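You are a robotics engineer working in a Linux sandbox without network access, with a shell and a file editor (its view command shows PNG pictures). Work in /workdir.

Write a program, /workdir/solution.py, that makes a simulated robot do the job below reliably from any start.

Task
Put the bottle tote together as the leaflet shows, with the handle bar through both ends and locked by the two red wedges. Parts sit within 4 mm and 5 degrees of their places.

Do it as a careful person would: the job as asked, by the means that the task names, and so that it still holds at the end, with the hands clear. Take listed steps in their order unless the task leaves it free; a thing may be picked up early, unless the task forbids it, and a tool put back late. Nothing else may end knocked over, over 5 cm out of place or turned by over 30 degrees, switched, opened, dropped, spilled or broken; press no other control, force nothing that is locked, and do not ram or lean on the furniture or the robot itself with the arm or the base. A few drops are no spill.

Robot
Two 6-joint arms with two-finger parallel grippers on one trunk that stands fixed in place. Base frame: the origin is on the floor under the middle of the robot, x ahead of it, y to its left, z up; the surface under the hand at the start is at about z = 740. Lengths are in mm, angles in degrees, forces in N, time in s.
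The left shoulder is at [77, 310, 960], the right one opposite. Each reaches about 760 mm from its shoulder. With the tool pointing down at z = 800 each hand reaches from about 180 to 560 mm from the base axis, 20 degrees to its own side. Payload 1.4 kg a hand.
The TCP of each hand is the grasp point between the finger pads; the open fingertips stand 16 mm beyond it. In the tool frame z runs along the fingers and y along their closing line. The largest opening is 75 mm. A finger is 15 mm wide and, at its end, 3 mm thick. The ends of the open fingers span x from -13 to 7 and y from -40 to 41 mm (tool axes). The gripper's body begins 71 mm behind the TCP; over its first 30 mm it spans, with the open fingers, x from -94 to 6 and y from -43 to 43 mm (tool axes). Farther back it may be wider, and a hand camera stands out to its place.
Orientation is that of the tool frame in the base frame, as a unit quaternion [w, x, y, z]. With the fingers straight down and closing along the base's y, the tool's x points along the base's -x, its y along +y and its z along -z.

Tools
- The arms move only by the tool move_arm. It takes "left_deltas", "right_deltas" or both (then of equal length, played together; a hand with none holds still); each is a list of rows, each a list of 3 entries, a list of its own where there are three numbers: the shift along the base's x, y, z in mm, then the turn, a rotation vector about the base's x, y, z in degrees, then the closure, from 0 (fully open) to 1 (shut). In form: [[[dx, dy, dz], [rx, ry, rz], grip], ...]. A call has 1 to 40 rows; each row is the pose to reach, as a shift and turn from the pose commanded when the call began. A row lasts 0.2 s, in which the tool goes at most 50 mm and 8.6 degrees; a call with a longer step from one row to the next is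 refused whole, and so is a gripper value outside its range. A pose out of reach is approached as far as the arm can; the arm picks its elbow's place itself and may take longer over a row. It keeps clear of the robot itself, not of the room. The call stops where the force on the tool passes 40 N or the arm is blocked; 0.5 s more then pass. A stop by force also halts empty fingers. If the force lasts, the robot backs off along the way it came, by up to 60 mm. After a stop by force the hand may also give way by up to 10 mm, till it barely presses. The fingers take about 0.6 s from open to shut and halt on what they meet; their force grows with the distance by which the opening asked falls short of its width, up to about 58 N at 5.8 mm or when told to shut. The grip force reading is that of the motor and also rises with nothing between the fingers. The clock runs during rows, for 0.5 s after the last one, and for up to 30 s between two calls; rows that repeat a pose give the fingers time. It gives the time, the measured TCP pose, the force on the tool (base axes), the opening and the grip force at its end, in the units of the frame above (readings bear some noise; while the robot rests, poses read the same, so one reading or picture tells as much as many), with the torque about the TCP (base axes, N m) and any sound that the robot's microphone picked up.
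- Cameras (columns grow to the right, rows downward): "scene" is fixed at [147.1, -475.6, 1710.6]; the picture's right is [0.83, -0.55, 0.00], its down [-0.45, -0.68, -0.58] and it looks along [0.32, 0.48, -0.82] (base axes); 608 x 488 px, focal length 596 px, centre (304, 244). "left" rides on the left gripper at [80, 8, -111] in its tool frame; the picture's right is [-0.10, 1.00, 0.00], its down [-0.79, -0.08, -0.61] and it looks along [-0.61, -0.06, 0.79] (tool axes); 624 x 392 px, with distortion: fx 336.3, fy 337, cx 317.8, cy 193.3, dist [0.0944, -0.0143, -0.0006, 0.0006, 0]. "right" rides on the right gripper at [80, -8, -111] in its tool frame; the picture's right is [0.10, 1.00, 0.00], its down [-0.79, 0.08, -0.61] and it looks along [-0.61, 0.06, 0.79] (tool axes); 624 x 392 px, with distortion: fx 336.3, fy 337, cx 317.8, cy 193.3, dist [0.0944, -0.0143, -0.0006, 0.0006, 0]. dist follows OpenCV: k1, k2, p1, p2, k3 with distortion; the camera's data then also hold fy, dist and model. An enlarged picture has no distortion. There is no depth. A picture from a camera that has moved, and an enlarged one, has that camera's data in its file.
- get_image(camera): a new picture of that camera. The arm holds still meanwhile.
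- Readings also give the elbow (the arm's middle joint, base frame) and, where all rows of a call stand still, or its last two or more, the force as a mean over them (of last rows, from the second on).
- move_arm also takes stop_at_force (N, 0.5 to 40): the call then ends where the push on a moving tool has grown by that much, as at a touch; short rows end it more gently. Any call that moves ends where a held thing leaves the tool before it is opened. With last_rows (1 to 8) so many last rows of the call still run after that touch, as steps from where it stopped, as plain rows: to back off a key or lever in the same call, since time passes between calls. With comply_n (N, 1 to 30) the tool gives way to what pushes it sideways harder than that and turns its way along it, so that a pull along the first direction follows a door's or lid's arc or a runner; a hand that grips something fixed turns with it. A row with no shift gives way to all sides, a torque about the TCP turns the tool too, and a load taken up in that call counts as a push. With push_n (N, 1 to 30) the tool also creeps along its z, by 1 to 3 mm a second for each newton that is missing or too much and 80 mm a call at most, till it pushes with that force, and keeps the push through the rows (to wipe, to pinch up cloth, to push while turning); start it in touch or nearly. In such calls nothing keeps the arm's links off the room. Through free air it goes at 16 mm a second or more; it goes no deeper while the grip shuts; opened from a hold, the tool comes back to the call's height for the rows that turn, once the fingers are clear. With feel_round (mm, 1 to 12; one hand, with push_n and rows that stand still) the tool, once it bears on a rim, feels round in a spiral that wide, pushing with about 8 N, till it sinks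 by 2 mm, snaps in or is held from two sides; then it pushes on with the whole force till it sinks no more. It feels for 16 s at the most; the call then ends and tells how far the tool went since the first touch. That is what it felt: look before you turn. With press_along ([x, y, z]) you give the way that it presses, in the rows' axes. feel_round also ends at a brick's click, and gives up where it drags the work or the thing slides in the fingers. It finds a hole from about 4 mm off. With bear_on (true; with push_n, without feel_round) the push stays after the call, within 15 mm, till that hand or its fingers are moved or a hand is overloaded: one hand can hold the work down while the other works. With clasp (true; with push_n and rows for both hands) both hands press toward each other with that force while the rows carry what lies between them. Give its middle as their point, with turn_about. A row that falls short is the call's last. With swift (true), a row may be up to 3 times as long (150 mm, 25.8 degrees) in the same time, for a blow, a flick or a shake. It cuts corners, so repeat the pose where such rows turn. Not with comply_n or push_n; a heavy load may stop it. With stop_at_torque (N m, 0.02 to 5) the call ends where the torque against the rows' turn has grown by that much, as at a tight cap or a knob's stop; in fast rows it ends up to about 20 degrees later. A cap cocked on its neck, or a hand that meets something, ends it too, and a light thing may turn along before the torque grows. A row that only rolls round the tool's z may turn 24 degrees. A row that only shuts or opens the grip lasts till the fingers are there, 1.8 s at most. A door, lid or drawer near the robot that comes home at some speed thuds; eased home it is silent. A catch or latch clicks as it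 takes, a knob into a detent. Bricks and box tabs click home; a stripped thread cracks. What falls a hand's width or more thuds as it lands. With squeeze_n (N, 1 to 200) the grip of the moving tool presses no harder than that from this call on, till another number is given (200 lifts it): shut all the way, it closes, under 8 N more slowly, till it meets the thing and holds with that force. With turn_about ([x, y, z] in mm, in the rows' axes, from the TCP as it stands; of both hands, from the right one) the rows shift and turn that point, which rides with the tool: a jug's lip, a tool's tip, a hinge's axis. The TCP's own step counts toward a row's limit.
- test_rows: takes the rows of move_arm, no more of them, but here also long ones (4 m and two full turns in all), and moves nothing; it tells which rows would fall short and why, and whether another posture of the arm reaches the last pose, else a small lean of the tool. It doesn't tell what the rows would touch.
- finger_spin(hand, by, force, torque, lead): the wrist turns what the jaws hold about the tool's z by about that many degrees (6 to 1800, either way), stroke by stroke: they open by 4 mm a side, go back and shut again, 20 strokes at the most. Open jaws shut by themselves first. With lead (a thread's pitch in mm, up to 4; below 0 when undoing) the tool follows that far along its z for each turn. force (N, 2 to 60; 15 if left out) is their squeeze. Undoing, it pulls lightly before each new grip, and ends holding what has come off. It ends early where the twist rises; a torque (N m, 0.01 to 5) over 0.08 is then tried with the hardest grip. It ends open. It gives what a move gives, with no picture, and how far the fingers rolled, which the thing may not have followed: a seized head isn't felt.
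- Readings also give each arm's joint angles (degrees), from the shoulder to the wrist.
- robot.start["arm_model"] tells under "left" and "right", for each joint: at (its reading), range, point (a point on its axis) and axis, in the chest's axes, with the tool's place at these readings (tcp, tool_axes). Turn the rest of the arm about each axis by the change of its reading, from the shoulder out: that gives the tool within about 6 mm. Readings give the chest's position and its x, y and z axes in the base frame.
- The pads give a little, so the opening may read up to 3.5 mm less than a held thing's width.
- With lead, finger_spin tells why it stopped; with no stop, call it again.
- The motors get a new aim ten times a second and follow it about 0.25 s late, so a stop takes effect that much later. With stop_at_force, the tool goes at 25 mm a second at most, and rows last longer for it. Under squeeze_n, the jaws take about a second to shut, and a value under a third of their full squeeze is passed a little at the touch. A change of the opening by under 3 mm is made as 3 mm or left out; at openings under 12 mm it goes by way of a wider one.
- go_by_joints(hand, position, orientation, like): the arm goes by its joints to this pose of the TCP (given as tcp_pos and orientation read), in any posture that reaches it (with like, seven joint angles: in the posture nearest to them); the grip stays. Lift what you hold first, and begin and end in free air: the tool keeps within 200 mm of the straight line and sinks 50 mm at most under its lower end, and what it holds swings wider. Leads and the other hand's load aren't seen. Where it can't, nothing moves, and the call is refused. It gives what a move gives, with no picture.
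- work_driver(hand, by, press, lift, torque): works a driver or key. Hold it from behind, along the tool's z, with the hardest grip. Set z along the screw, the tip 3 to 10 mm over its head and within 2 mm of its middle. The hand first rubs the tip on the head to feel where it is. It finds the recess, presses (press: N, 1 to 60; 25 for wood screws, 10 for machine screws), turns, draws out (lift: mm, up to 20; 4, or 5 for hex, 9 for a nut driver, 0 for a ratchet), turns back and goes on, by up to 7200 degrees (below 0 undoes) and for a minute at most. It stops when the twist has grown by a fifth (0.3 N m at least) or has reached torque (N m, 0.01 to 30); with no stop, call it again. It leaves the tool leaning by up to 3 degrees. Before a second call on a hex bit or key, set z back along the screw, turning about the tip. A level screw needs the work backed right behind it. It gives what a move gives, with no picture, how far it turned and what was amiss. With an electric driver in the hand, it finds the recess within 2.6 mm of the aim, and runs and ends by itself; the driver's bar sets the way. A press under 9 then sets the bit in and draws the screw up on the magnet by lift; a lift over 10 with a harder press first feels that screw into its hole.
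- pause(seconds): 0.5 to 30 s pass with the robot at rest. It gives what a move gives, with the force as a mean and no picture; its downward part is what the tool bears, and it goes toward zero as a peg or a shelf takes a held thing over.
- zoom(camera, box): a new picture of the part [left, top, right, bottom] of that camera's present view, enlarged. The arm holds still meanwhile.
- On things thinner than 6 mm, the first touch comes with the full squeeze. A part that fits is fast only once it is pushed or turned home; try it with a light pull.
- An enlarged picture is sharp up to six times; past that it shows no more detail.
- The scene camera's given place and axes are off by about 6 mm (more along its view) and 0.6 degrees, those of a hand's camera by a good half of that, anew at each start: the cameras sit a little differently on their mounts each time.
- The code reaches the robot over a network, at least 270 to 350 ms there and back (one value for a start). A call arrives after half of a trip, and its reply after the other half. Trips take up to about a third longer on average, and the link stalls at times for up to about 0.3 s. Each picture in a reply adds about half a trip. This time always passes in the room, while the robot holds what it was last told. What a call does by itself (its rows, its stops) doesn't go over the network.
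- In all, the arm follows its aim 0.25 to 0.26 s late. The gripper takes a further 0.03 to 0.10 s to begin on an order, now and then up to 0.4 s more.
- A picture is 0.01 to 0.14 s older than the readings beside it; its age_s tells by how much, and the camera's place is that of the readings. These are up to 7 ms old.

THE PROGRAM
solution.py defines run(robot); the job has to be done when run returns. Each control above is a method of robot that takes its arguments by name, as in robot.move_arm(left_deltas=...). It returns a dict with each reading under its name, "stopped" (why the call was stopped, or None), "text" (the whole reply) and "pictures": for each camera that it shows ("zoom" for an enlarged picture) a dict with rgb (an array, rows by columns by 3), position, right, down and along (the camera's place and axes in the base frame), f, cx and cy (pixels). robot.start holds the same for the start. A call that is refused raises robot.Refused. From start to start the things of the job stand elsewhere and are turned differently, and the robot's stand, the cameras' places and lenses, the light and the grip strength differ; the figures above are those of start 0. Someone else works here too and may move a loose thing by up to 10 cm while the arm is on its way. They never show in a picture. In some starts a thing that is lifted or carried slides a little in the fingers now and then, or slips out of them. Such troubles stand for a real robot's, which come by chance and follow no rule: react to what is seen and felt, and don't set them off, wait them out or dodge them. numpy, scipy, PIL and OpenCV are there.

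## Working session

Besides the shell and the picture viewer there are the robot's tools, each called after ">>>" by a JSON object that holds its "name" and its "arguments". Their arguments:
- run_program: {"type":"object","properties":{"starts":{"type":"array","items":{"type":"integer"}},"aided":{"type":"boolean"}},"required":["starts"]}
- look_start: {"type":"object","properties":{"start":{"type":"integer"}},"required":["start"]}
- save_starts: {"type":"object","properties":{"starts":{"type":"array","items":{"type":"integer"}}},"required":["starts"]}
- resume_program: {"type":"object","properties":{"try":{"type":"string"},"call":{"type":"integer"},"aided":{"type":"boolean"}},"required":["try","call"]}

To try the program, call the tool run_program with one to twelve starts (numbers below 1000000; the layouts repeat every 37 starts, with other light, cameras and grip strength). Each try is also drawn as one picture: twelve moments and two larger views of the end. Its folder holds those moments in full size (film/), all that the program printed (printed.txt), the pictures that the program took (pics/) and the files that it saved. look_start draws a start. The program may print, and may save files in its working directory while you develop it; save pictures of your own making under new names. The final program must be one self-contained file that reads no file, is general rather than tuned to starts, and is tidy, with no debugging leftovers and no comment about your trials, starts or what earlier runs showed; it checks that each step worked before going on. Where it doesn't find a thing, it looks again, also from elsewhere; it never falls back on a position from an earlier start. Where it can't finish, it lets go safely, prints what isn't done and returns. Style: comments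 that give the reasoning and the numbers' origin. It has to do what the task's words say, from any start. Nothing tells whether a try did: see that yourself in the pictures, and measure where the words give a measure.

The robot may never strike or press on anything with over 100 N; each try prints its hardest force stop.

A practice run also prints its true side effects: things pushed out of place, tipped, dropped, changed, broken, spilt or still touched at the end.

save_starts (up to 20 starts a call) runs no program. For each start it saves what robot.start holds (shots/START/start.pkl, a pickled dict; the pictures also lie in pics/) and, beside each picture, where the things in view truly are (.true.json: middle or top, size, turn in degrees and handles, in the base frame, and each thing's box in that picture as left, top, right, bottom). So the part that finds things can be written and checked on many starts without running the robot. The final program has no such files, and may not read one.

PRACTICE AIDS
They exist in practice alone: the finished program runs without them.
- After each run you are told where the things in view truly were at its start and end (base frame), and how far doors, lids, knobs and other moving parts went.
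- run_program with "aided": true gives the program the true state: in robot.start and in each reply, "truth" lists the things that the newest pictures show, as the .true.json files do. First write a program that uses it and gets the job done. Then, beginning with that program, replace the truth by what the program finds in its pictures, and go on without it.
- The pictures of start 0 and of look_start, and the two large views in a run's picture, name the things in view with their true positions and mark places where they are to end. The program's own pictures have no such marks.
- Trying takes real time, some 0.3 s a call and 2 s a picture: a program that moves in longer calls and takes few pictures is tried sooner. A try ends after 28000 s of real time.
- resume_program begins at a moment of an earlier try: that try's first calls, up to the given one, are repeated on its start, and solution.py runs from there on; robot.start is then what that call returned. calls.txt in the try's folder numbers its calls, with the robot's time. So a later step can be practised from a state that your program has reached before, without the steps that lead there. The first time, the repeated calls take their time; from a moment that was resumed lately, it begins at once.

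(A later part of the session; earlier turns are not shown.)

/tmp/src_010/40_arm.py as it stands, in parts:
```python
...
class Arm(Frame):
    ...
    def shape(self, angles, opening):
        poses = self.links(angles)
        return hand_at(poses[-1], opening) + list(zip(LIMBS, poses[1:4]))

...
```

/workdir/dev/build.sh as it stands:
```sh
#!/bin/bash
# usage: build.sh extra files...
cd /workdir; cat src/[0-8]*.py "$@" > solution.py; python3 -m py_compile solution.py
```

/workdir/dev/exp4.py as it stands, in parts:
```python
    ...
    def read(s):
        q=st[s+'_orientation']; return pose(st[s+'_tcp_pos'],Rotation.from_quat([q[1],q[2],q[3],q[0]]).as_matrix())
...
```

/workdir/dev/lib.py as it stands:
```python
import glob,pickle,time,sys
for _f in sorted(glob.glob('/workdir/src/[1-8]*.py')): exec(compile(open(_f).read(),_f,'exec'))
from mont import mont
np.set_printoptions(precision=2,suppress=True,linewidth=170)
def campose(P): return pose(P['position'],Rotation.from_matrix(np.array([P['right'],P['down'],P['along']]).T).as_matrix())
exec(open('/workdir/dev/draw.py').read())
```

```bash
cd /workdir && cat src/50_plan.py
```

```text
# ---------------------------------------------------------------------------
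# Planning.  Costs are rough marks for risk: a few for a cramped, stretched or
# lopsided grasp, five for passing the part to the other hand.
# ---------------------------------------------------------------------------

BACK = 60           # mm along the fingers at which the open hand stands ready, if its reach allows
HANDOVER_COST = 5


def backed(T, by=BACK):
    return T @ pose(-by * Z)


class Grasps:
    """Tool poses in a part's frame at which the pads lie flat on it, with their widths and costs."""

    # Points in the tool's x-z plane: the pad, the finger behind it, and what has to stay off the part.
    PAD = [(x, z) for z, back in ((14, -3), (10, -5), (5, -8), (0, -11), (-5, -15)) for x in (back, 5)]
    SHANK = [(-25, -14), (-10, -14), (6, -14)]
    HAND = [(7, -25), (-15, -25), (-38, -25), (-55, -38), (-75, -48), (-98, -50), (40, -106), (68, -93), (108, -93)]

    def __init__(self, poses, widths, costs):
        self.poses, self.widths, self.costs = poses, widths, costs

    @classmethod
    def of(cls, solid):
        return cls(*(np.concatenate(column) for column in zip(*(cls._across(solid, axis) for axis in range(3)))))

    @classmethod
    def _across(cls, solid, axis):
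        u, v = (axis + 1) % 3, (axis + 2) % 3
        U, V, N = np.eye(3)[[u, v, axis]]
        low, size = solid.corners.min(0), solid.size
        # Maps of where the two fingers would meet the part, by rays from so far away that they are parallel.
        cells = np.mgrid[-0.5:size[u] + 1, -0.5:size[v] + 1]
        flat = (cells[0] + low[u])[..., None] * U + (cells[1] + low[v])[..., None] * V
        faces = []
        for side in (1, -1):
            origin = solid.centre + side * 1e7 * N
            faces.append((1 - solid.hit(origin, flat.reshape(-1, 3) - origin)[0]).reshape(cells[0].shape) * side * origin[axis])
        # Sites for the fingertips, closer together towards the part's edges, where room is short.
        even = [np.linspace(-1, 1, 2 * int(size[k] / np.clip(size[k] / 14, 2, 8) / 2) + 1) for k in (u, v)]
        sites = box(*(1.3 * t - 0.3 * t ** 3 for t in even), (0,))[:, :2] * (size[[u, v]] / 2 - 1.5) + size[[u, v]] / 2
        found = []
        for angle in np.radians(np.arange(0, 360, 10)):
            for flip in (1, -1):
                z = np.cos(angle) * U + np.sin(angle) * V
                R = np.c_[np.cross(flip * N, z), flip * N, z]
                tcp = sites - 9 * z[[u, v]]
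                points = tcp[:, None] + np.array(cls.PAD + cls.SHANK + cls.HAND) @ R[[u, v]][:, [0, 2]].T
                cell = np.clip(np.floor(points).astype(int) + 1, 0, np.subtract(cells[0].shape, 1))
                heights = np.array([face[cell[..., 0], cell[..., 1]] for face in faces])
                pads, rest = len(cls.PAD), len(cls.PAD + cls.SHANK)
                outer = heights[..., :rest].max(2)
                touch = (heights[..., :pads] > outer[..., None] - 0.5).all(0).mean(1)
                good = (touch >= 0.4) & (outer.sum(0) < 70) & np.isinf(heights[0, :, rest:]).all(1)
                poses = np.tile(pose(turn=R), (good.sum(), 1, 1))
                poses[:, (u, v), 3] = tcp[good] + low[[u, v]]
                poses[:, axis, 3] = (outer[0, good] - outer[1, good]) / 2
                found.append((poses, outer.sum(0)[good], 5 * (1 - touch[good]) ** 2))
        return [np.concatenate(column) for column in zip(*found)]

    def near(self, index, mm, degrees):
        other = self.poses[index]
        return ((np.linalg.norm(self.poses[:, :3, 3] - other[:3, 3], axis=1) < mm)
                & ((self.poses[:, :3, :3] * other[:3, :3]).sum((1, 2)) > 1 + 2 * np.cos(np.radians(degrees))))


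def posture_cost(arm, T, least=3):
    """Marks for coming close to a joint's limit; endless with less than so many degrees to spare."""
    spare = leeway(arm.angles_for(T))
    return np.where(spare >= least, 7 / np.maximum(spare, 3), np.inf)


def lopsidedness(solid, T, grasps):
    """Marks for how far the part's weight hangs to the side of the pads."""
    lever = (solid.filling.mean(0) - grasps[..., :3, 3]) @ np.swapaxes(T[..., :3, :3], -1, -2)
    return np.linalg.norm(lever[..., :2], axis=-1) / 45 + np.linalg.norm(lever, axis=-1) / 150


class Action:
    """Taking a part up or, run backwards, putting it in.  The hand is open at path[0] and shut along the rest."""

    def __init__(self, part, path, obstacles, rooms, cost, way=None):
        self.part, self.path, self.rooms, self.cost, self.way = part, path, rooms, cost, way
        self.with_part, self.without_part = obstacles

    def guess(self, arm, grasps, least):
        """Costs as far as they can be told without measuring the room around the hand."""
        cost = self.cost + lopsidedness(self.part.solid, self.path[0], grasps.poses)
        posture = np.zeros(len(cost))
        for T, by in ((self.path[0], 0), (self.path[-1], 0), (self.path[0], BACK / 2)):
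            still = np.flatnonzero(np.isfinite(posture))
            hands = backed(T @ grasps.poses[still], by)
            posture[still] = np.maximum(posture[still], posture_cost(arm, hands, least))
            reached = np.isfinite(posture[still])
            still, hands = still[reached], hands[reached]
            for solid, side in ((PALM, 0), (FINGERS[0], 1), (FINGERS[1], -1)):
                points = np.vstack([solid.corners, solid.skin[::7]]) + side * (grasps.widths[still, None, None] / 2 + 3) * Y
                points = points @ hands[:, :3, :3].transpose(0, 2, 1) + hands[:, None, :3, 3]
                posture[still[self.without_part.contain(points).any(1)]] = np.inf
        return cost + posture

    def test(self, arm, grasp, width, least):
        """The cost of being cramped, with the opening and the distance to stand back that are the least so."""
        def gap(obstacles, T, opening):
            angles = arm.angles_for(T)
            return obstacles.gap(arm.shape(angles, opening), 18) if leeway(angles) > 0 else -9

        best = (-9, 0, 0, 0)
        for opening in (min(width + room, WIDE_OPEN) for room in self.rooms):
            room = 10
            for back in BACK * np.arange(6) / 4:
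                here = gap(self.with_part, backed(self.path[0] @ grasp, back), opening)
                room = min(room, here)
                if room < max(least, best[0]):
                    break
                # The hand gets to where it stands back, and leaves it, by a free route, which needs more room.
                if back >= BACK / 2:
                    best = max(best, (min(room, here - 7), -abs(back - BACK), opening, back))
        room = best[0]
        for T in self.path[1:]:
            room = min(room, gap(self.without_part, T @ grasp, width)) if room >= least else room
        return (8 / max(room, 1) if room >= least else np.inf), *best[2:]


class Options:
    """The grasps with which an arm can do one of some actions.  The slow tests are made only when asked for."""

    def __init__(self, arm, grasps, actions, strict=True):
        self.arm, self.grasps, self.actions, self.strict = arm, grasps, actions, strict
        # A grasp that is both taken and put with counts twice, so each bears half of its cost.
        self.guesses = np.array([action.guess(arm, grasps, 3 if strict else 0.5) for action in actions]) + grasps.costs / 2
        self.guess, self.known = self.guesses.min(0), {}

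    def grip(self, index):
        """The cheapest grip with a grasp; its cost is endless if none will do."""
        if index not in self.known:
            grasp, width = self.grasps.poses[index], self.grasps.widths[index]
            best = Grip(self.arm, grasp, width, np.inf)
            for k in np.argsort(self.guesses[:, index]):
                if self.guesses[k, index] + 0.8 < best.cost:  # 0.8: what a test adds at the least
                    extra, *clearances = self.actions[k].test(self.arm, grasp, width, 1 if self.strict else -1)
                    if self.guesses[k, index] + extra < best.cost:
                        best = Grip(self.arm, grasp, width, self.guesses[k, index] + extra, self.actions[k], *clearances)
            self.known[index] = best
        return self.known[index]

    def shortlist(self, count):
        """Cheap grips that differ from one another."""
        cost, grips = self.guess + 0.8, []
        for _ in range(700):
            index = cost.argmin()
            if np.isinf(cost[index]) or len(grips) == count:
                break
            grip = self.grip(index)
            if grip.cost < cost[index] + 0.5:
                grips.append(grip)
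                cost[self.grasps.near(index, 28, 35)] = np.inf
            else:
                # Its close neighbours will hardly do better.
                alike = self.grasps.near(index, 3, 5)
                cost[alike] = np.maximum(cost[alike], grip.cost)
        return grips


class Grip:
    """An arm with a grasp, and what it does with it, if anything besides passing the part on."""

    def __init__(self, arm, grasp, width, cost=0, action=None, opening=None, back=BACK):
        self.arm, self.grasp, self.width, self.cost, self.action = arm, grasp, width, cost, action
        self.opening, self.back = min(width + 20, WIDE_OPEN) if opening is None else opening, back

    def in_the_air(self):
        return Grip(self.arm, self.grasp, self.width)


def one_hand_plan(taking, putting, limit):
    """The cheapest grasp that serves for both, as its cost and its first grip."""
    guess, best = taking.guess + putting.guess, (limit, None)
    for _ in range(900):
        index = guess.argmin()
        if guess[index] + 1.6 >= best[0]:  # 1.6: what the two tests add at the least
            break
        cost = putting.grip(index).cost
        if np.isfinite(cost):
            cost += taking.grip(index).cost
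        guess[taking.grasps.near(index, 1 if np.isfinite(cost) else 4, 5)] = np.inf
        if cost < best[0]:
            best = (cost, taking.grip(index))
    return best


MEETING_TURNS = Rotation.random(500, random_state=1).as_matrix()


def meeting(solid, giver, taker, obstacles):
    """The cost and the part's pose for passing it on in front of the robot."""
    def apart(shape):
        """The least gap between the two while one holds the part and the other comes or goes."""
        return min(Obstacles(shape(a, 0)).gap(sum((shape(b, by) for by in (0, BACK / 2, BACK)), []), 25)
                   for a, b in (grips, grips[::-1]))

    grips = giver.in_the_air(), taker.in_the_air()
    room = apart(lambda grip, by: hand_at(backed(grip.grasp, by), grip.opening))
    if room < 12:
        return np.inf, None
    # Clear of the trunk's platform, and no higher than the hands can point down.
    places = box((280, 330, 380), (-120, -40, 40, 120), (920, 980, 1040))
    poses = np.tile(np.eye(4), (len(places), len(MEETING_TURNS), 1, 1))
    poses[..., :3, :3], poses[..., :3, 3] = MEETING_TURNS, places[:, None]
    poses = giver.arm.stand @ poses.reshape(-1, 4, 4) @ pose(-solid.centre)
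    cost = np.full(len(poses), 40 / room - 1.6)
    for grip, by in ((giver, 0), (taker, 0), (giver, BACK), (taker, BACK)):
        cost += (posture_cost(grip.arm, backed(poses @ grip.grasp, by), 6) + lopsidedness(solid, poses, grip.grasp) / 2) / 2
        poses, cost = poses[np.isfinite(cost)], cost[np.isfinite(cost)]
    for index in np.argsort(cost)[:80]:
        def shape(grip, by):
            return grip.arm.shape(grip.arm.angles_for(backed(poses[index] @ grip.grasp, by)), grip.opening)

        whole = sum((shape(grip, by) for grip in grips for by in (0, BACK)), [(solid, poses[index])])
        if obstacles.gap(whole, 30) >= 30 and apart(shape) >= room - 1:
            return cost[index], poses[index]
    return np.inf, None


def relay_plan(solid, firsts, lasts, spares, obstacles, limit):
    """The cheapest chain of grips with one or two handovers: its cost, first two grips and their meeting."""
    chains = [(a, b) for a in firsts for b in lasts if a.arm is not b.arm]
    chains += [(a, b, c) for a in firsts for c in lasts for b in spares if a.arm is c.arm is not b.arm]
    meetings, best = {}, (limit, None)
    for least, _, grips in sorted((sum(grip.cost for grip in grips) + HANDOVER_COST * (len(grips) - 1), k, grips)
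                                  for k, grips in enumerate(chains)):
        if least + 1 >= best[0] or len(meetings) > 1200:
            break
        for pair in zip(grips, grips[1:]):
            if pair not in meetings:
                meetings[pair] = meeting(solid, *pair, obstacles)
            least += meetings[pair][0]
            if least >= best[0]:
                break
        else:
            best = (least, (*grips[:2], meetings[grips[:2]][1]))
    return best


class Route:
    """A way through the air for an arm and its load: a roadmap in joint space whose edges are tested on demand."""

    MARGIN = 18  # mm; less only near the ends, where the hand may be in a tight spot

    def __init__(self, arm, goal, opening, obstacles, margin=MARGIN):
        self.arm, self.opening, self.obstacles, self.margin = arm, opening, obstacles, margin
        self.ends = np.array([arm.angles, goal])
        self.end_gaps = np.array([self.gap(angles) for angles in self.ends])

    def gap(self, angles):
        shape = self.arm.shape(angles, self.opening)
        gap = 60
        if self.arm.load:
            load = (self.arm.load.solid, shape[2][1] @ self.arm.load.local)
            upper_arm, T = shape[3]
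            gap = min(gap, upper_arm.distance(apply(inv(T) @ load[1], load[0].skin)).min())
            shape.append(load)
        return self.obstacles.gap(shape, gap)

    def length(self, a, b):
        return np.linalg.norm((a - b) * Arm.LEVERS, axis=-1)

    def spare(self, angles):
        wanted = self.end_gaps - 1.5 + 0.12 * np.maximum(self.length(self.ends, angles) - 60, 0)
        return self.gap(angles) - min(self.margin, wanted.min())

    def clear(self, a, b):
        length, done = self.length(a, b), 0
        if length > 60 and self.spare((a + b) / 2) < 0:
            return False
        while done < length:
            spare = self.spare(a + (b - a) * done / length)
            if spare < 0:
                return False
            done += 0.8 * spare + 7
        return True

    def corners(self):
        if self.clear(*self.ends):
            return self.ends
        for count in (40, 120):
            tools = np.array([self.arm.links(angles)[-1] for angles in self.ends])[RANDOM.integers(2, size=count)]
            # Ways out of the two ends, mostly upwards or backwards, and places anywhere between them.
            out = unit(RANDOM.random((count, 1)) * Z - RANDOM.random((count, 1)) ** 2 * tools[:, :3, 2]
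                       + RANDOM.normal(size=(count, 3)) * RANDOM.random((count, 1)) ** 2)
            tools[:, :3, 3] += out * RANDOM.uniform(20, 220, (count, 1))
            nodes = np.nan_to_num(self.arm.angles_for(tools), nan=-62)
            middles = (self.ends[0] + RANDOM.random((count, 1)) * (self.ends[1] - self.ends[0])
                       + RANDOM.normal(size=(count, 6)) * (12, 14, 12, 20, 15, 20) - (0, 14, 0, 0, 0, 0))
            nodes = np.clip(np.vstack([nodes, middles]), LIMITS[:, 0] + 2, LIMITS[:, 1] - 2)
            nodes = np.vstack([self.ends] + [node for node in nodes if self.spare(node) > 0])
            lengths = self.length(nodes[:, None], nodes) + 25  # 25: what a corner is worth
            lengths[0, 1] = lengths[1, 0] = np.inf
            tested = set()
            for _ in range(12 * count):
                total, previous = dijkstra(lengths, indices=0, return_predecessors=True)
                if np.isinf(total[1]):
                    break
                path = [1]
                while path[-1]:
                    path.append(previous[path[-1]])
                for edge in map(frozenset, zip(path, path[1:])):
                    i, j = edge
                    if edge not in tested and not self.clear(nodes[i], nodes[j]):
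                        lengths[i, j] = lengths[j, i] = np.inf
                        break
                    tested.add(edge)
                else:
                    return nodes[path[::-1]]
        return []

    def rows(self):
        """Slow near obstacles and corners, since the soft joints stray from a fast path."""
        rows, corners = [], self.corners()
        for a, b in zip(corners, corners[1:]):
            length, done = self.length(a, b) + 1e-6, 0
            while done < length:
                room = self.gap(a + (b - a) * done / length)
                done = min(length, done + np.clip(min(0.9 * room, 12 + 0.6 * min(done, length - done)), 7, 42))
                rows.append(a + (b - a) * done / length)
        return rows


def _sight_turns():
    """Tool orientations, by direction of sight and spin about it, that show a thing above the fingertips."""
    directions = Rotation.from_euler("ZY", [(round_, 90 + down) for round_ in range(0, 360, 20)
                                            for down in (12, 25, 40, 55, 72)], degrees=True).as_matrix()
    # The fingertips begin 30 degrees off the tool's z, and the picture 8 degrees off it.
    spins = Rotation.from_euler("ZY", [(spin, 22) for spin in range(0, 360, 30)], degrees=True).as_matrix()
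    return directions[:, None] @ spins, directions[:, :, 2]


SIGHT_TURNS, SIGHT_LINES = _sight_turns()


def vantages(arm, focus, distances, steepest=0):
    """Joint angles from which the hand's camera looks at the focus, one for each direction and distance."""
    found = []
    for distance in distances:
        poses = np.tile(np.eye(4), (*SIGHT_TURNS.shape[:2], 1, 1))
        poses[..., :3, :3] = SIGHT_TURNS
        poses[..., :3, 3] = focus - distance * SIGHT_LINES[:, None] - SIGHT_TURNS @ arm.mount[:3, 3]
        angles = arm.angles_for(poses[-SIGHT_LINES[:, 2] >= steepest])
        spare = np.minimum(leeway(angles), 12) + RANDOM.random(angles.shape[:2])
        found += [row[k] for row, k, best in zip(angles, spare.argmax(1), spare.max(1)) if best > 5]
    return [found[k] for k in RANDOM.permutation(len(found))]
```

```bash
cd /workdir && cat src/60_eyes.py dev/log.py dev/replay.py
```

```text
# ---------------------------------------------------------------------------
# What the robot knows of its bench, and how it keeps that true.
# ---------------------------------------------------------------------------

BOARD_HEIGHT = 755                                    # the table's 740 mm and the board's 15
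PARKED = np.array([62, 0, 0, 80, 0, 0.0])             # of the left arm: swung out beside the table
IN_FINGERS = doubt((2.5, 1, 2.5), (1, 2.5, 1))        # in tool axes: the pads fix a part in three ways only
IN_JOINT = doubt((0.5, 0.5, 0.3), (0.7, 0.5, 0.4))    # a seated part may shift and rock within its play
LYING = doubt((3, 3, 1), (2, 2, 2))


def ball(centre, radius):
    return centre + radius * np.vstack([np.eye(3), -np.eye(3)])


class Bench:
    def __init__(self, robot):
        self.robot = robot
        self.floor = Body("floor", FLOOR)
        self.fixtures = [self.floor] + [Body("fixture", solid) for solid in (BOARD, HOLDERS, TABLE, PROPS)]
        self.parts = [Body(name, solid, T) for name, (solid, T) in STORED.items()]
        self.lost = []  # parts that are not where they were believed to be
        self.trunk = Body("trunk", TRUNK)
        self.arms = [Arm(robot, side, self.trunk.T) for side in SHOULDERS]
        self.robot_bodies = [self.trunk] + self.arms[0].bodies + self.arms[1].bodies
        picture = robot.start["pictures"]["scene"]
        self.scene = Camera("scene", placement(picture), self.trunk, picture)

    @property
    def bodies(self):
        return self.fixtures + [part for part in self.parts if part not in self.lost]

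    def other(self, arm):
        return self.arms[arm is self.arms[0]]

    def obstacles(self, without=None, arm=None):
        """All that stands on the bench; for an arm that is to move, also the other arm and its load."""
        bodies = [self.trunk] + [body for body in self.bodies if body is not without and body.parent is None]
        if arm:
            other = self.other(arm)
            bodies += other.bodies + [other.load] * (other.load not in (None, without))
        return Obstacles([(body.solid, body.T) for body in bodies])

    # -- moving about ---------------------------------------------------------

    def travel(self, arm, angles, opening=None, margin=Route.MARGIN):
        if leeway(angles) <= 0:
            raise Trouble(f"the {arm.side} arm can't reach there")
        widest = arm.opening if arm.load or opening is None else max(opening, arm.opening)
        obstacles = self.obstacles(arm=arm)
        for share in (1, 0.7, 0.45):
            rows = Route(arm, angles, widest, obstacles, share * margin).rows()
            if rows:
                arm.lag = np.zeros(6)
                return arm.move(rows, opening, rest=2)
        raise Trouble(f"there is no free way for the {arm.side} arm")

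    def parked(self, arm):
        return PARKED * (1 if arm.side == "left" else -1, 1, 1, 1, 1, 1)

    def park(self, arm):
        if not arm.load and np.abs(arm.angles - self.parked(arm)).max() > 5:
            self.travel(arm, self.parked(arm), margin=35)

    # -- looking --------------------------------------------------------------

    def picture(self, camera, around=None):
        """A list of one new view, enlarged to the given points; none if they can't be seen."""
        if around is None:
            picture = self.robot.get_image(camera=camera.name)["pictures"][camera.name]
        else:
            window = camera.window(around)
            if window is None:
                return []
            picture = self.robot.zoom(camera=camera.name, box=window)["pictures"]["zoom"]
        return [View(camera, picture, self.robot_bodies)]

    def look(self, arms, around=None, sought=None, seated=()):
        """Take pictures and bring the hands, the sought bodies ({body: covariance}) and seated parts up to date."""
        sought = sought or {}
        bodies = self.bodies
        steady = [body for body in bodies if body not in sought and body.parent is None]
        free = {**{arm: arm.doubt() for arm in arms}, **{part: IN_JOINT for part in seated}, **sought}
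        expected = {frame: frame.local for frame in free}
        views, placed, sure = [], {}, []
        for arm in arms:
            own = self.picture(arm.camera, around) if around is not None else []
            if not own or not arm.sighted and own[0].f > 1.3 * arm.camera.whole.f:
                own = self.picture(arm.camera) + own
            fit = Fit(own[:1], bodies, {arm: free[arm]}, steady)
            count, share = fit.support()
            if count >= 20 and share >= 0.3:
                sure.append(arm)
                placed[arm] = 4 * fit.cover
            else:
                arm.local, placed[arm] = expected[arm], free[arm]
            views += own
        if around is not None:
            eye = self.scene.T[:3, 3]
            if (cast(eye, around - eye, self.robot_bodies)[0] > 1).mean() > 0.4:
                views += self.picture(self.scene, around)
                free[self.scene] = doubt(0.3, 0.02)
        if sought:
            Fit(views, bodies, {**placed, **sought}, steady + list(sought), expected=expected)
        fit = Fit(views, bodies, free, steady + list(sought), search=False, expected=expected)
        fit.learn_tints()
        for arm in arms:
            if arm in sure or any(self.shown(body, fit) for body in sought):
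                arm.learn(fit.doubt_of(arm))
            else:
                arm.refresh()
        return fit

    def shown(self, part, fit):
        """Whether the fit's pictures bear out that the part is where it is believed to be."""
        count, share = fit.support([part])
        return count >= 6 and share >= 0.4 and colour_share(part, fit.views, fit.bodies) >= 0.5

    def find_board(self):
        """Place the robot and the scene camera relative to the board."""
        given = self.scene.local
        for attempt in range(3):
            self.trunk.T, self.scene.local = np.eye(4), given
            view, = self.picture(self.scene)
            for stand in likely_stands(view, self.bodies, BOARD_HEIGHT):
                self.scene.local, self.trunk.pivot = given, inv(stand)[:3, 3]
                self.stand_at(stand)
                fit = Fit([view], self.bodies, {self.trunk: doubt((12, 12, 2), (0.01, 0.01, 2)), self.scene: doubt(7, 0.6)})
                count, share = fit.support()
                if count >= 60 and share >= 0.4:
                    self.stand_at(self.trunk.T)
                    fit.learn_tints()
                    return
            # The arms may hide the board: raise them and swing them out, further each time.
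            for arm in self.arms:
                out = self.parked(arm) * (1 + attempt / 3, 1, 1, 1, 1, 1) - 15 * np.eye(6)[1]
                raised = np.r_[arm.angles[0], out[1:]]
                arm.move(np.vstack([np.linspace(arm.angles, raised, 12)[1:], np.linspace(raised, out, 20)]))
        raise Trouble("the board with the tote's parts isn't to be seen")

    def stand_at(self, T):
        self.trunk.T = T
        for arm in self.arms:
            arm.stand = T
            arm.refresh()

    def overview(self, arm, focus):
        """A picture from well above the focus, from where the arm's errors are least known; a list of one or none."""
        obstacles, choices = self.obstacles(arm=arm), []
        for angles in vantages(arm, focus, (300, 380), steepest=0.6)[:40]:
            with arm.imagined_at(angles):
                news = np.linalg.slogdet(arm.doubt())[1]
                high = arm.T[2, 3] > 130  # above whatever may lie about
            if high and obstacles.gap(arm.shape(angles, WIDE_OPEN), 50) >= 50:
                choices.append((np.linalg.norm((angles - arm.angles) * Arm.LEVERS) / 400 - news, len(choices), angles))
        if not choices:
            return []
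        self.travel(arm, min(choices)[2], WIDE_OPEN, margin=45)
        fit = self.look([arm])
        return [fit.views[0].frozen()] if arm.sighted else []

    def survey(self):
        """Get to know both arms' errors from a few pictures each, and see where every part is."""
        self.find_board()
        views = []
        for arm, side in zip(self.arms, (1, -1)):
            for focus in ((0, 200), (30, 300), (0, 60), (0, 280), (40, 160)):
                views += self.overview(arm, np.array([focus[0], side * focus[1], 20]))
            self.park(arm)
        overhead = [view for y in (-280, 0, 280) for view in self.picture(self.scene, ball(np.array([30, y, 30]), 170))]
        Fit(overhead, self.bodies, {self.scene: doubt(3, 0.2)}).learn_tints()
        views += [view.frozen() for view in overhead]
        Fit(views, self.bodies, {self.floor: doubt((1, 1, 0.1), (0.05, 0.05, 0.4))}, [self.floor])
        # A part that no view can show is taken to be in its holder; it is looked at before it is touched.
        fits = [Fit(views, self.bodies, {part: LYING}, [part]) for part in self.parts]
        self.lost = [part for part, fit in zip(self.parts, fits) if fit.sought() >= 16 and not self.shown(part, fit)]
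        for part in list(self.lost):
            self.find(part, views)

    def spot(self, part, views):
        """Look for a lost part in the views.  At its true pose some 90 % of its edges are found."""
        bodies, best = self.bodies + [part], (0, part.T)
        for tried, T in enumerate(likely_poses(part.solid, views, self.bodies)):
            part.T = T
            for mm, roll in ((7, 12), (5, 5), (2, 2)):
                spread = doubt_about(pose(turn=part.T[:3, :3]), doubt((2 * mm, mm, mm), (roll, mm / 2, mm / 2)), np.zeros(3))
                fit = Fit(views, bodies, {part: spread}, [part])
            count, share = fit.support()
            if share > max(best[0], 0.66) and count >= 10 + part.solid.radius / 6 and self.shown(part, fit):
                best = (share, part.T)
            if best[0] > 0.85 and tried % 2:
                break
        part.T = best[1]
        if best[0]:
            self.lost.remove(part)
        return best[0] > 0

    def find(self, part, views=()):
        """Find a lost part: in the given views, then around where it last was, then all over the table."""
        views, last = list(views), np.r_[part.centre[:2], 0]
        for focus in [None, last, last] + [np.array([x, y, 0]) for x in (0, -160, 130) for y in (0, -300, 300)]:
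            if focus is not None:
                for arm in sorted(self.arms, key=lambda arm: np.linalg.norm(arm.links(arm.angles)[0][:3, 3] - focus)):
                    if not arm.load:
                        self.park(self.other(arm))
                        views += self.overview(arm, focus)
                views += [view.frozen() for view in self.picture(self.scene, ball(focus, 220))]
            if views and self.spot(part, views[-14:]):
                return
        raise Trouble(f"the {part.name} is nowhere to be seen")

    def post_watcher(self, worker, angles, around, unsure):
        """Put the free hand where its camera tells the most about the unsure bodies ({body: covariance}).

        angles: those through which the worker will go; the middle one is where it matters."""
        watcher = self.other(worker)
        sweep = [placed for row in angles for placed in worker.shape(row, WIDE_OPEN / 2)]
        sweep += [(worker.load.solid, worker.links(row)[-1] @ worker.load.local) for row in angles]
        obstacles, sweep, focus = self.obstacles(), Obstacles(sweep), around.mean(0)
        frames = [watcher, *unsure]
        known = np.linalg.inv(block_diag(doubt(1.5, 0.3), *unsure.values()))
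        weights = np.r_[np.zeros(6), np.tile(np.diag(doubt(1, 1.3)), len(unsure))]  # a degree is 1.3 mm at a joint
        view, choices = View(watcher.camera, watcher.camera.whole.picture, self.robot_bodies), []
        with worker.imagined_at(angles[len(angles) // 2]):
            for row in vantages(watcher, focus, (230, 300, 400)):
                shape = watcher.shape(row, WIDE_OPEN)
                if len(choices) == 45 or sweep.gap(shape, 35) < 35 or obstacles.gap(shape, 30) < 30:
                    continue
                with watcher.imagined_at(row):
                    marks = Marks(view, self.bodies, self.bodies)
                    slopes = marks.slopes(frames) / marks.scale[:, None]
                # About every 25 mm of a clear edge is a measurement to 0.2 mm, or to half a pixel of the enlargement.
                worth = (np.linalg.norm(marks.span, axis=1) / marks.scale / 25 * np.where(marks.alike, 0.25, 1)
                         * (np.linalg.norm(marks.point - focus, axis=1) < 170) / (0.2 ** 2 + (marks.depth / 1500) ** 2))
                left = np.diag(np.linalg.inv(known + slopes.T * worth @ slopes)) @ weights
                choices.append((left, len(choices), row))
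        for _, _, row in sorted(choices)[:3]:
            try:
                self.travel(watcher, row, WIDE_OPEN, margin=28)
                return [watcher]
            except Trouble:
                continue
        return []




# ======================= development logging =======================
import pickle, time, traceback, os
np.set_printoptions(precision=1, suppress=True, linewidth=200)
DEV = dict(n=0, clock=0, truth=[], replies=[], looks=0, draw=True, t0=time.time(), assembly=None)
import builtins
real_print = builtins.print
DEV['file'] = None
TRUE_NAMES = {END: "tote end", LONG: "long divider", SHORT: "short divider", RAIL: "side rail", BAR: "handle bar", WEDGE: "tusk wedge"}


def say(*a):
    real_print(f"[{DEV['n']:3d} {DEV['clock']:5.0f}s r{time.time() - DEV['t0']:5.0f}]", *a, flush=True, file=DEV['file'])


def print(*a, **k):
    say('PRINT', *a)
    real_print(f"[{DEV['n']}]", *a)


class Recorder:
    def __init__(self, robot):
        self.robot, self.start, self.Refused = robot, robot.start, robot.Refused
        self.note("start", {}, robot.start)

    def note(self, name, kw, r):
        DEV['clock'] = r.get('clock', DEV['clock'])
        if r.get('truth'):
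            DEV['truth'] = r['truth']
        slim = dict(r)
        slim['pictures'] = {k: dict(p, rgb=cv2.imencode('.png', p['rgb'])[1] if name == 'start' else None) for k, p in (r.get('pictures') or {}).items()}
        DEV['replies'].append((name, kw, slim))

    def __getattr__(self, name):
        def call(**kw):
            r = getattr(self.robot, name)(**kw)
            DEV['n'] += 1
            self.note(name, kw, r)
            if r.get('stopped') or 'out of reach' in r['text'] or r.get('sound') or 'sound' in r['text']:
                say('  !!', r.get('stopped'), r['text'][:400].replace('\n', ' | '))
            return r
        return call


def overlay(fit, view):
    im = np.clip(255 * (view.rgb / 255) ** .7, 0, 255).astype(np.uint8)
    for m, t in zip(fit.marks, fit.trust):
        if m.view is view:
            for p, s, w in zip(m.pixel, m.span, t):
                a, b = (view.raw(p - s * .35) - .5) * 16, (view.raw(p + s * .35) - .5) * 16
                cv2.line(im, tuple(int(v) for v in a), tuple(int(v) for v in b), (0, 255, 0) if w > .3 else (0, 80, 255), 1, cv2.LINE_AA, 4)
    return im


def save_fit(fit, name):
    if DEV['draw'] and fit.views:
        ims = [overlay(fit, v) for v in fit.views]
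        ims = [cv2.resize(i, (int(i.shape[1] * 392 / i.shape[0]), 392)) if i.shape[0] != 392 else i for i in ims]
        cols = min(len(ims), 3)
        M = np.zeros((392 * ((len(ims) + cols - 1) // cols), 624 * cols, 3), np.uint8)
        for k, i in enumerate(ims):
            M[392 * (k // cols):392 * (k // cols + 1), 624 * (k % cols):624 * (k % cols) + i.shape[1]] = i[:, :624]
        cv2.imwrite(name, M[..., ::-1], [cv2.IMWRITE_JPEG_QUALITY, 85])


def truth_of(part, a):
    things = DEV['truth']['things'] if isinstance(DEV['truth'], dict) else DEV['truth']
    if not things or part.solid not in TRUE_NAMES:
        return ''
    origin = inv(a.trunk.T)[:3, 3]
    origin = np.r_[min((475, 525), key=lambda v: abs(v - origin[0])), np.round(origin[1] / 50) * 50, 755]
    cands = [t for t in things if t['name'] == TRUE_NAMES[part.solid]]
    if not cands:
        return ''
    t = min(cands, key=lambda t: np.linalg.norm(np.array(t['centre']) - origin - part.centre))
    yaw = np.degrees(np.arctan2(part.T[1, 0], part.T[0, 0]))
    return f"ERR {part.centre - (np.array(t['centre']) - origin)} yaw {(yaw - t['yaw'] + 90) % 180 - 90:.1f} truetilt {t['tilt']}"


def brief(T, c):
    return f"{c} yaw {np.degrees(np.arctan2(T[1, 0], T[0, 0])):.1f} up {np.degrees(T[:2, 2])}"


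def wrap(cls, name, before=None, after=None):
    orig = getattr(cls, name)

    def f(self, *a, **k):
        if before:
            before(self, *a, **k)
        r = orig(self, *a, **k)
        if after:
            after(self, r, *a, **k)
        return r
    setattr(cls, name, f)


def after_look(self, fit, arms, around=None, sought=None, seated=()):
    save_fit(fit, f"L{DEV['n']:03d}.jpg")
    text = ' '.join(f"{c.name[0]}:{fit.support(camera=c)[0]}/{fit.support(camera=c)[1]:.2f}" for c in dict.fromkeys(v.camera for v in fit.views))
    for part in (sought or {}):
        n, share = fit.support([part])
        text += f" | {part.name} {n}/{share:.2f} c{colour_share(part, fit.views, fit.bodies):.2f} {brief(part.T, part.centre)} sd{np.sqrt(np.diag(fit.doubt_of(part))).round(2).tolist()} {truth_of(part, self)}"
    say('   look', text)


def after_plan(self, p, job, parts, holder=None):
    g = p[0] if len(p) == 1 else p[1]
    a = g.action
    say(job.name, 'TAKE' if not holder else 'PUT' if len(p) == 1 else 'PASS', g.arm.side, a and a.part.name, 'cost %.1f act %.1f' % (g.cost, a.cost if a else 0),
        'at', g.grasp[:3, 3].round(), 'z', g.grasp[:3, 2].round(2).tolist(), 'x', g.grasp[:3, 0].round(1), 'open', round(g.opening), 'back', g.back)


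def after_survey(self, r):
    say('stand', inv(self.trunk.T)[:3, 3], 'floor', brief(self.floor.T, self.floor.T[:3, 3]))
    for arm in self.arms:
        say(arm.side, 'errors', arm.errors, 'tint', arm.camera.tint.round(2).tolist())
    for part in self.parts:
        say('  ', part.name, brief(part.T, part.centre), truth_of(part, self))


def after_measure(self, r, *a):
    say(f"     left {self.left:.1f} astray {self.astray:.1f} lag {self.arm.lag}")


wrap(Bench, 'look', after=after_look)
wrap(Bench, 'survey', after=after_survey)
wrap(Bench, 'spot', after=lambda self, r, part, views: say('spot', part.name, r, len(views), brief(part.T, part.centre), truth_of(part, self)))
wrap(Bench, 'post_watcher', after=lambda self, r, *a: say('   watcher', r and r[0].camera.T[:3, 3]))
wrap(Assembly, 'plan', after=after_plan)
wrap(Assembly, 'close_in', after=lambda self, r, grip, *a: say('   gripped', round(grip.arm.opening, 1), 'of', round(grip.width, 1), 'lag', grip.arm.lag))
wrap(Insertion, 'measure', after=after_measure)
wrap(Insertion, 'advance', before=lambda self, to, *a, **k: say(f'     advance to {to:.1f}'))
wrap(Assembly, '__init__', after=lambda self, r, *a: DEV.update(assembly=self))
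real_run = run


def run(robot):
    DEV['file'] = open('log.txt', 'w')
    try:
        real_run(Recorder(robot))
    except Exception:
        print(traceback.format_exc())
    finally:
        pickle.dump(DEV['replies'], open('log.pkl', 'wb'))
    say('END')
"""Replays a recorded try offline: from replay import *; R=Replay('runs/010_start0')"""
from lib import *
import os
from PIL import Image
class Done(BaseException): pass
class Replay:
    class Refused(Exception): pass
    def __init__(self,folder,stop=10**9):
        self.log=pickle.load(open(folder+'/log.pkl','rb')); self.k=0; self.stop=stop
        self.files=[f for f in sorted(glob.glob(folder+'/pics/*.png'),key=lambda f:int(os.path.basename(f).split('_')[0])) if not os.path.basename(f).startswith('000')]
        self.start=self.log[0][2]; self.p=0
        for p in self.start['pictures'].values(): p['rgb']=cv2.imdecode(p['rgb'],1)
    def __getattr__(self,name):
        def call(**kw):
            self.k+=1
            if self.k>self.stop or self.k>=len(self.log): raise Done()
            n,k0,r=self.log[self.k]
            if n!=name: print('DIVERGED',self.k,n,name); raise Done()
            r=dict(r); r['pictures']={c:dict(p) for c,p in r['pictures'].items()}
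            for p in r['pictures'].values():
                p['rgb']=np.array(Image.open(self.files[self.p]).convert('RGB')); self.p+=1
            return r
        return call
def use_log():
    g=sys.modules['lib'].__dict__
    exec(open('/workdir/dev/log.py').read(),g); g['DEV']['draw']=False
    return g
```

View /workdir/start0/pics/000_scene.png

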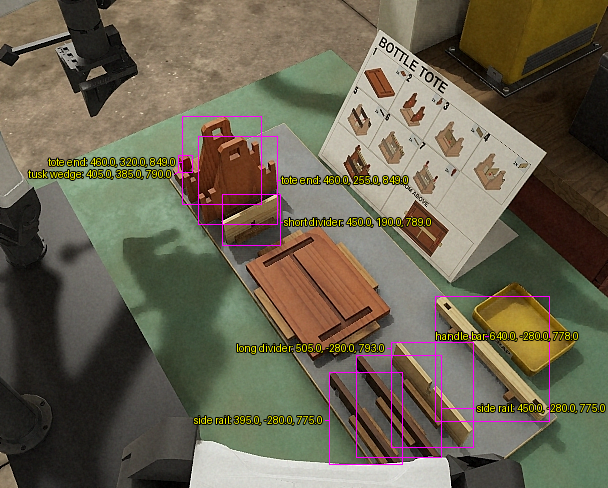

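```bash
cd /workdir && dev/build.sh dev/log.py
```

```text
(no output)
```

>>> {"name": "run_program", "arguments": {"starts": [0], "aided": true}}

```text
start 0: the program ran to its end; ended at 125 s after 33 calls; force stops 0; side effects: none; picture: runs/012_start0/film.png
truly, at the start (base frame, mm): tote end middle [460.0, 320.0, 849.0], turned 0.0 degrees; tote end middle [460.0, 255.0, 849.0], turned 0.0 degrees; long divider middle [505.0, -280.0, 793.0], turned -90.0 degrees; short divider middle [450.0, 190.0, 789.0], turned 0.0 degrees; side rail middle [395.0, -280.0, 775.0], turned -90.0 degrees; side rail middle [450.0, -280.0, 775.0], turned -90.0 degrees; handle bar middle [640.0, -280.0, 778.0], turned -90.0 degrees; tusk wedge middle [405.0, 385.0, 790.0], turned 0.0 degrees; tusk wedge middle [475.0, 385.0, 790.0], turned 0.0 degrees
truly, at the end (base frame, mm): tote end middle [460.0, 320.0, 849.0], turned 0.0 degrees; tote end middle [460.0, 255.0, 849.0], turned 0.0 degrees; long divider middle [505.0, -280.0, 793.0], turned -90.0 degrees; short divider middle [450.0, 190.0, 789.0], turned 0.0 degrees; side rail middle [395.0, -280.0, 775.0], turned -90.0 degrees; side rail middle [450.0, -280.0, 775.0], turned -90.0 degrees; handle bar middle [640.0, -280.0, 778.0], turned -90.0 degrees; tote floor middle [475.0, 0.0, 764.0], turned -90.0 degrees; tote board middle [520.0, 0.0, 764.0], turned -90.0 degrees; tote leaflet middle [788.0, 92.0, 873.0], turned -87.0 degrees
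[33] Traceback (most recent call last):
  File "solution.py", line 2099, in run
    real_run(Recorder(robot))
    ~~~~~~~~^^^^^^^^^^^^^^^^^
  File "solution.py", line 1954, in run
    assembly.assemble()
    ~~~~~~~~~~~~~~~~~^^
  File "solution.py", line 1857, in assemble
    self.do(job)
    ~~~~~~~^^^^^
  File "solution.py", line 1843, in do
    self.take_up(*self.plan(job, [p for p in self.parts if p.solid is job.solid and p not in self.seated]))
    ~~~~~~~~~~~~^^^^^^^^^^^^^^^^^^^^^^^^^^^^^^^^^^^^^^^^^^^^^^^^^^^^^^^^^^^^^^^^^^^^^^^^^^^^^^^^^^^^^^^^^^^
  File "solution.py", line 1780, in take_up
    self.close_in(grip, part, inv(part.T) @ hand, [arm], LYING)
    ~~~~~~~~~~~~~^^^^^^^^^^^^^^^^^^^^^^^^^^^^^^^^^^^^^^^^^^^^^^
  File "solution.py", line 2049, in f
    r = orig(self, *a, **k)
  File "solution.py", line 1734, in close_in
    if not self.shown(part, self.look(arms, around, {part: spread})):
                            ~~~~~~~~~^^^^^^^^^^^^^^^^^^^^^^^^^^^^^^
  File "solution.py", line 2051, in f
    after(self, r, *a, **k)
    ~~~~~^^^^^^^^^^^^^^^^^^
  File "solution.py", line 2057, in after_look
    save_fit(fit, f"L{DEV['n']:03d}.jpg")
    ~~~~~~~~^^^^^^^^^^^^^^^^^^^^^^^^^^^^^
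  File "solution.py", line 2021, in save_fit
    M[392 * (k // cols):392 * (k // cols + 1), 624 * (k % cols):624 * (k % cols) + i.shape[1]] = i[:, :624]
    ~^^^^^^^^^^^^^^^^^^^^^^^^^^^^^^^^^^^^^^^^^^^^^^^^^^^^^^^^^^^^^^^^^^^^^^^^^^^^^^^^^^^^^^^^^
ValueError: could not broadcast input array from shape (392,624,3) into shape (392,630,3)
```

```bash
cd /workdir && python3 - <<'E'
s=open('dev/log.py').read()
s=s.replace("624 * (k % cols) + i.shape[1]] = i[:, :624]","624 * (k % cols) + min(i.shape[1], 624)] = i[:, :624]")
open('dev/log.py','w').write(s)
E
dev/build.sh dev/log.py; cat runs/012_start0/log.txt
```

```text
[  3     8s r    9]    look l:134/0.85
[  5    18s r   14]    look l:151/0.81
[  7    22s r   17]    look l:123/0.78
[ 10    36s r   25]    look l:124/0.79
[ 13    55s r   35]    look l:128/0.83
[ 17    72s r   45]    look r:170/0.88
[ 19    80s r   50]    look r:141/0.86
[ 21    87s r   55]    look r:218/0.76
[ 23    95s r   59]    look r:137/0.82
[ 26   107s r   66]    look r:139/0.60
[ 30   114s r   73] stand [481.9  -6.2 754.4] floor [ 0.1 -0.1 -0. ] yaw -0.0 up [0. 0.]
[ 30   114s r   73] left errors [-0.4  0.1 -0.9  1.6  0.7 -0.8  9.7 -3.8 -3.1 -4.3 -0.4  3.1 -0.   0.4 -0.   0.   0.   0.   0.   0.  -0. ] tint [0.01, -0.03]
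[ 30   114s r   73] right errors [-0.7 -0.2  0.2  1.4  1.5 -3.3 12.1 -4.4 -1.4  2.4  1.   0.4 -0.   0.3 -0.1 -0.  -0.  -0.  -0.  -0.  -0. ] tint [-0.01, -0.01]
[ 30   114s r   73]    far end [-15.  255.2  93.6] yaw 0.2 up [ 0. -0.] ERR [ 0.   0.2 -0.4] yaw 0.2 truetilt 0
[ 30   114s r   73]    near end [-15.  320.   93.6] yaw 0.1 up [-0.   0.2] ERR [ 0.   0.  -0.4] yaw 0.1 truetilt 0
[ 30   114s r   73]    long divider [  30.1 -280.2   38. ] yaw -90.2 up [-0.3  0.2] ERR [ 0.1 -0.2  0. ] yaw -0.2 truetilt 0
[ 30   114s r   73]    short divider [-25.  190.3  34.1] yaw 0.1 up [-0.  -0.6] ERR [0.  0.3 0.1] yaw 0.1 truetilt 0
[ 30   114s r   73]    rail 1 [ -79.9 -280.5   20.1] yaw -90.0 up [-0.3 -0.2] ERR [ 0.1 -0.5  0.1] yaw -0.0 truetilt 0
[ 30   114s r   73]    rail 2 [ -24.8 -280.1   20. ] yaw -90.0 up [-0.4 -0.1] ERR [ 0.2 -0.1 -0. ] yaw -0.0 truetilt 0
[ 30   114s r   73]    bar [ 165.6 -280.    22.8] yaw -89.9 up [-1.4 -0. ] ERR [ 0.6  0.  -0.2] yaw 0.1 truetilt 0
[ 30   114s r   73]    wedge 1 [-69.9 384.8  35. ] yaw -0.1 up [-0.3  0.7] ERR [ 0.1 -0.2  0. ] yaw -0.1 truetilt 0
[ 30   114s r   73]    wedge 2 [  0.  384.6  34.9] yaw 0.1 up [0.1 0.7] ERR [70.  -0.4 -0.1] yaw 0.1 truetilt 0
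[ 30   114s r   74] end TAKE left far end cost 2.1 act 0.0 at [-19.   0. 150.] z [0.87, 0.0, -0.5] x [-0.5  0.  -0.9] open 34 back 60.0
[ 33   124s r   81] PRINT Traceback (most recent call last):
  File "solution.py", line 2099, in run
    real_run(Recorder(robot))
    ~~~~~~~~^^^^^^^^^^^^^^^^^
  File "solution.py", line 1954, in run
    assembly.assemble()
    ~~~~~~~~~~~~~~~~~^^
  File "solution.py", line 1857, in assemble
    self.do(job)
    ~~~~~~~^^^^^
  File "solution.py", line 1843, in do
    self.take_up(*self.plan(job, [p for p in self.parts if p.solid is job.solid and p not in self.seated]))
    ~~~~~~~~~~~~^^^^^^^^^^^^^^^^^^^^^^^^^^^^^^^^^^^^^^^^^^^^^^^^^^^^^^^^^^^^^^^^^^^^^^^^^^^^^^^^^^^^^^^^^^^
  File "solution.py", line 1780, in take_up
    self.close_in(grip, part, inv(part.T) @ hand, [arm], LYING)
    ~~~~~~~~~~~~~^^^^^^^^^^^^^^^^^^^^^^^^^^^^^^^^^^^^^^^^^^^^^^
  File "solution.py", line 2049, in f
    r = orig(self, *a, **k)
  File "solution.py", line 1734, in close_in
    if not self.shown(part, self.look(arms, around, {part: spread})):
                            ~~~~~~~~~^^^^^^^^^^^^^^^^^^^^^^^^^^^^^^
  File "solution.py", line 2051, in f
    after(self, r, *a, **k)
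    ~~~~~^^^^^^^^^^^^^^^^^^
  File "solution.py", line 2057, in after_look
    save_fit(fit, f"L{DEV['n']:03d}.jpg")
    ~~~~~~~~^^^^^^^^^^^^^^^^^^^^^^^^^^^^^
  File "solution.py", line 2021, in save_fit
    M[392 * (k // cols):392 * (k // cols + 1), 624 * (k % cols):624 * (k % cols) + i.shape[1]] = i[:, :624]
    ~^^^^^^^^^^^^^^^^^^^^^^^^^^^^^^^^^^^^^^^^^^^^^^^^^^^^^^^^^^^^^^^^^^^^^^^^^^^^^^^^^^^^^^^^^
ValueError: could not broadcast input array from shape (392,624,3) into shape (392,630,3)

[ 33   124s r   81] END
```

>>> {"name": "run_program", "arguments": {"starts": [0], "aided": true}}

```text
start 0: the program ran to its end; ended at 298 s after 126 calls; force stops 0; side effects: wj divider is still touched; picture: runs/013_start0/film.png
truly, at the start (base frame, mm): tote end middle [460.0, 320.0, 849.0], turned 0.0 degrees; tote end middle [460.0, 255.0, 849.0], turned 0.0 degrees; long divider middle [505.0, -280.0, 793.0], turned -90.0 degrees; short divider middle [450.0, 190.0, 789.0], turned 0.0 degrees; side rail middle [395.0, -280.0, 775.0], turned -90.0 degrees; side rail middle [450.0, -280.0, 775.0], turned -90.0 degrees; handle bar middle [640.0, -280.0, 778.0], turned -90.0 degrees; tusk wedge middle [405.0, 385.0, 790.0], turned 0.0 degrees; tusk wedge middle [475.0, 385.0, 790.0], turned 0.0 degrees
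truly, at the end (base frame, mm): tote end middle [474.0, 111.0, 858.0], turned 0.0 degrees; tote end middle [475.0, -94.0, 859.0], turned 0.0 degrees; long divider middle [479.0, 4.0, 817.0], turned -91.0 degrees; short divider middle [450.0, 190.0, 789.0], turned 0.0 degrees; side rail middle [395.0, -280.0, 775.0], turned -90.0 degrees; side rail middle [450.0, -280.0, 775.0], turned -90.0 degrees; handle bar middle [640.0, -280.0, 778.0], turned -90.0 degrees; tusk wedge middle [475.0, 385.0, 790.0], turned 0.0 degrees; tote floor middle [475.0, 0.0, 764.0], turned -90.0 degrees; tote board middle [520.0, 0.0, 764.0], turned -90.0 degrees; tote leaflet middle [788.0, 92.0, 873.0], turned -87.0 degrees; yellow scrap pan middle [740.0, -270.0, 754.0], turned -90.0 degrees
[126] Traceback (most recent call last):
  File "solution.py", line 2099, in run
    real_run(Recorder(robot))
    ~~~~~~~~^^^^^^^^^^^^^^^^^
  File "solution.py", line 1954, in run
    assembly.assemble()
    ~~~~~~~~~~~~~~~~~^^
  File "solution.py", line 1857, in assemble
    self.do(job)
    ~~~~~~~^^^^^
  File "solution.py", line 1847, in do
    return self.put_in(job, *plan)
           ~~~~~~~~~~~^^^^^^^^^^^^
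  File "solution.py", line 1817, in put_in
    insertion.run()
    ~~~~~~~~~~~~~^^
  File "solution.py", line 1942, in run
    self.measure()
    ~~~~~~~~~~~~^^
  File "solution.py", line 2049, in f
    r = orig(self, *a, **k)
  File "solution.py", line 1904, in measure
    fit = assembly.look(self.arms, self.around(self.left), {self.part: assembly.in_fingers(self.arm, scale)}, self.mates)
  File "solution.py", line 2049, in f
    r = orig(self, *a, **k)
  File "solution.py", line 1509, in look
    fit = Fit(views, bodies, free, steady + list(sought), search=False, expected=expected)
  File "solution.py", line 547, in __init__
    self._improve(coarse)
    ~~~~~~~~~~~~~^^^^^^^^
  File "solution.py", line 566, in _improve
    expected.append(step_between(frame.T, frame.T @ inv(frame.local) @ start, frame.centre))
                    ~~~~~~~~~~~~^^^^^^^^^^^^^^^^^^^^^^^^^^^^^^^^^^^^^^^^^^^^^^^^^^^^^^^^^^^
  File "solution.py", line 59, in step_between
    return np.r_[apply(D, pivot) - pivot, turn_of(D)]
                                          ~~~~~~~^^^
  File "solution.py", line 42, in turn_of
    return Rotation.from_matrix(T[:3, :3]).as_rotvec(degrees=True)
           ~~~~~~~~~~~~~~~~~~~~^^^^^^^^^^^
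  File "scipy/spatial/transform/_rotation.pyx", line 1143, in scipy.spatial.transform._rotation.Rotation.from_matrix
ValueError: Non-positive determinant (left-handed or null coordinate frame) in rotation matrix 0: [[ 6.1e+116  5.4e+117 -9.0e+117]
 [ 5.4e+117  4.7e+118 -8.0e+118]
 [-9.0e+117 -8.0e+118  1.3e+119]].
```

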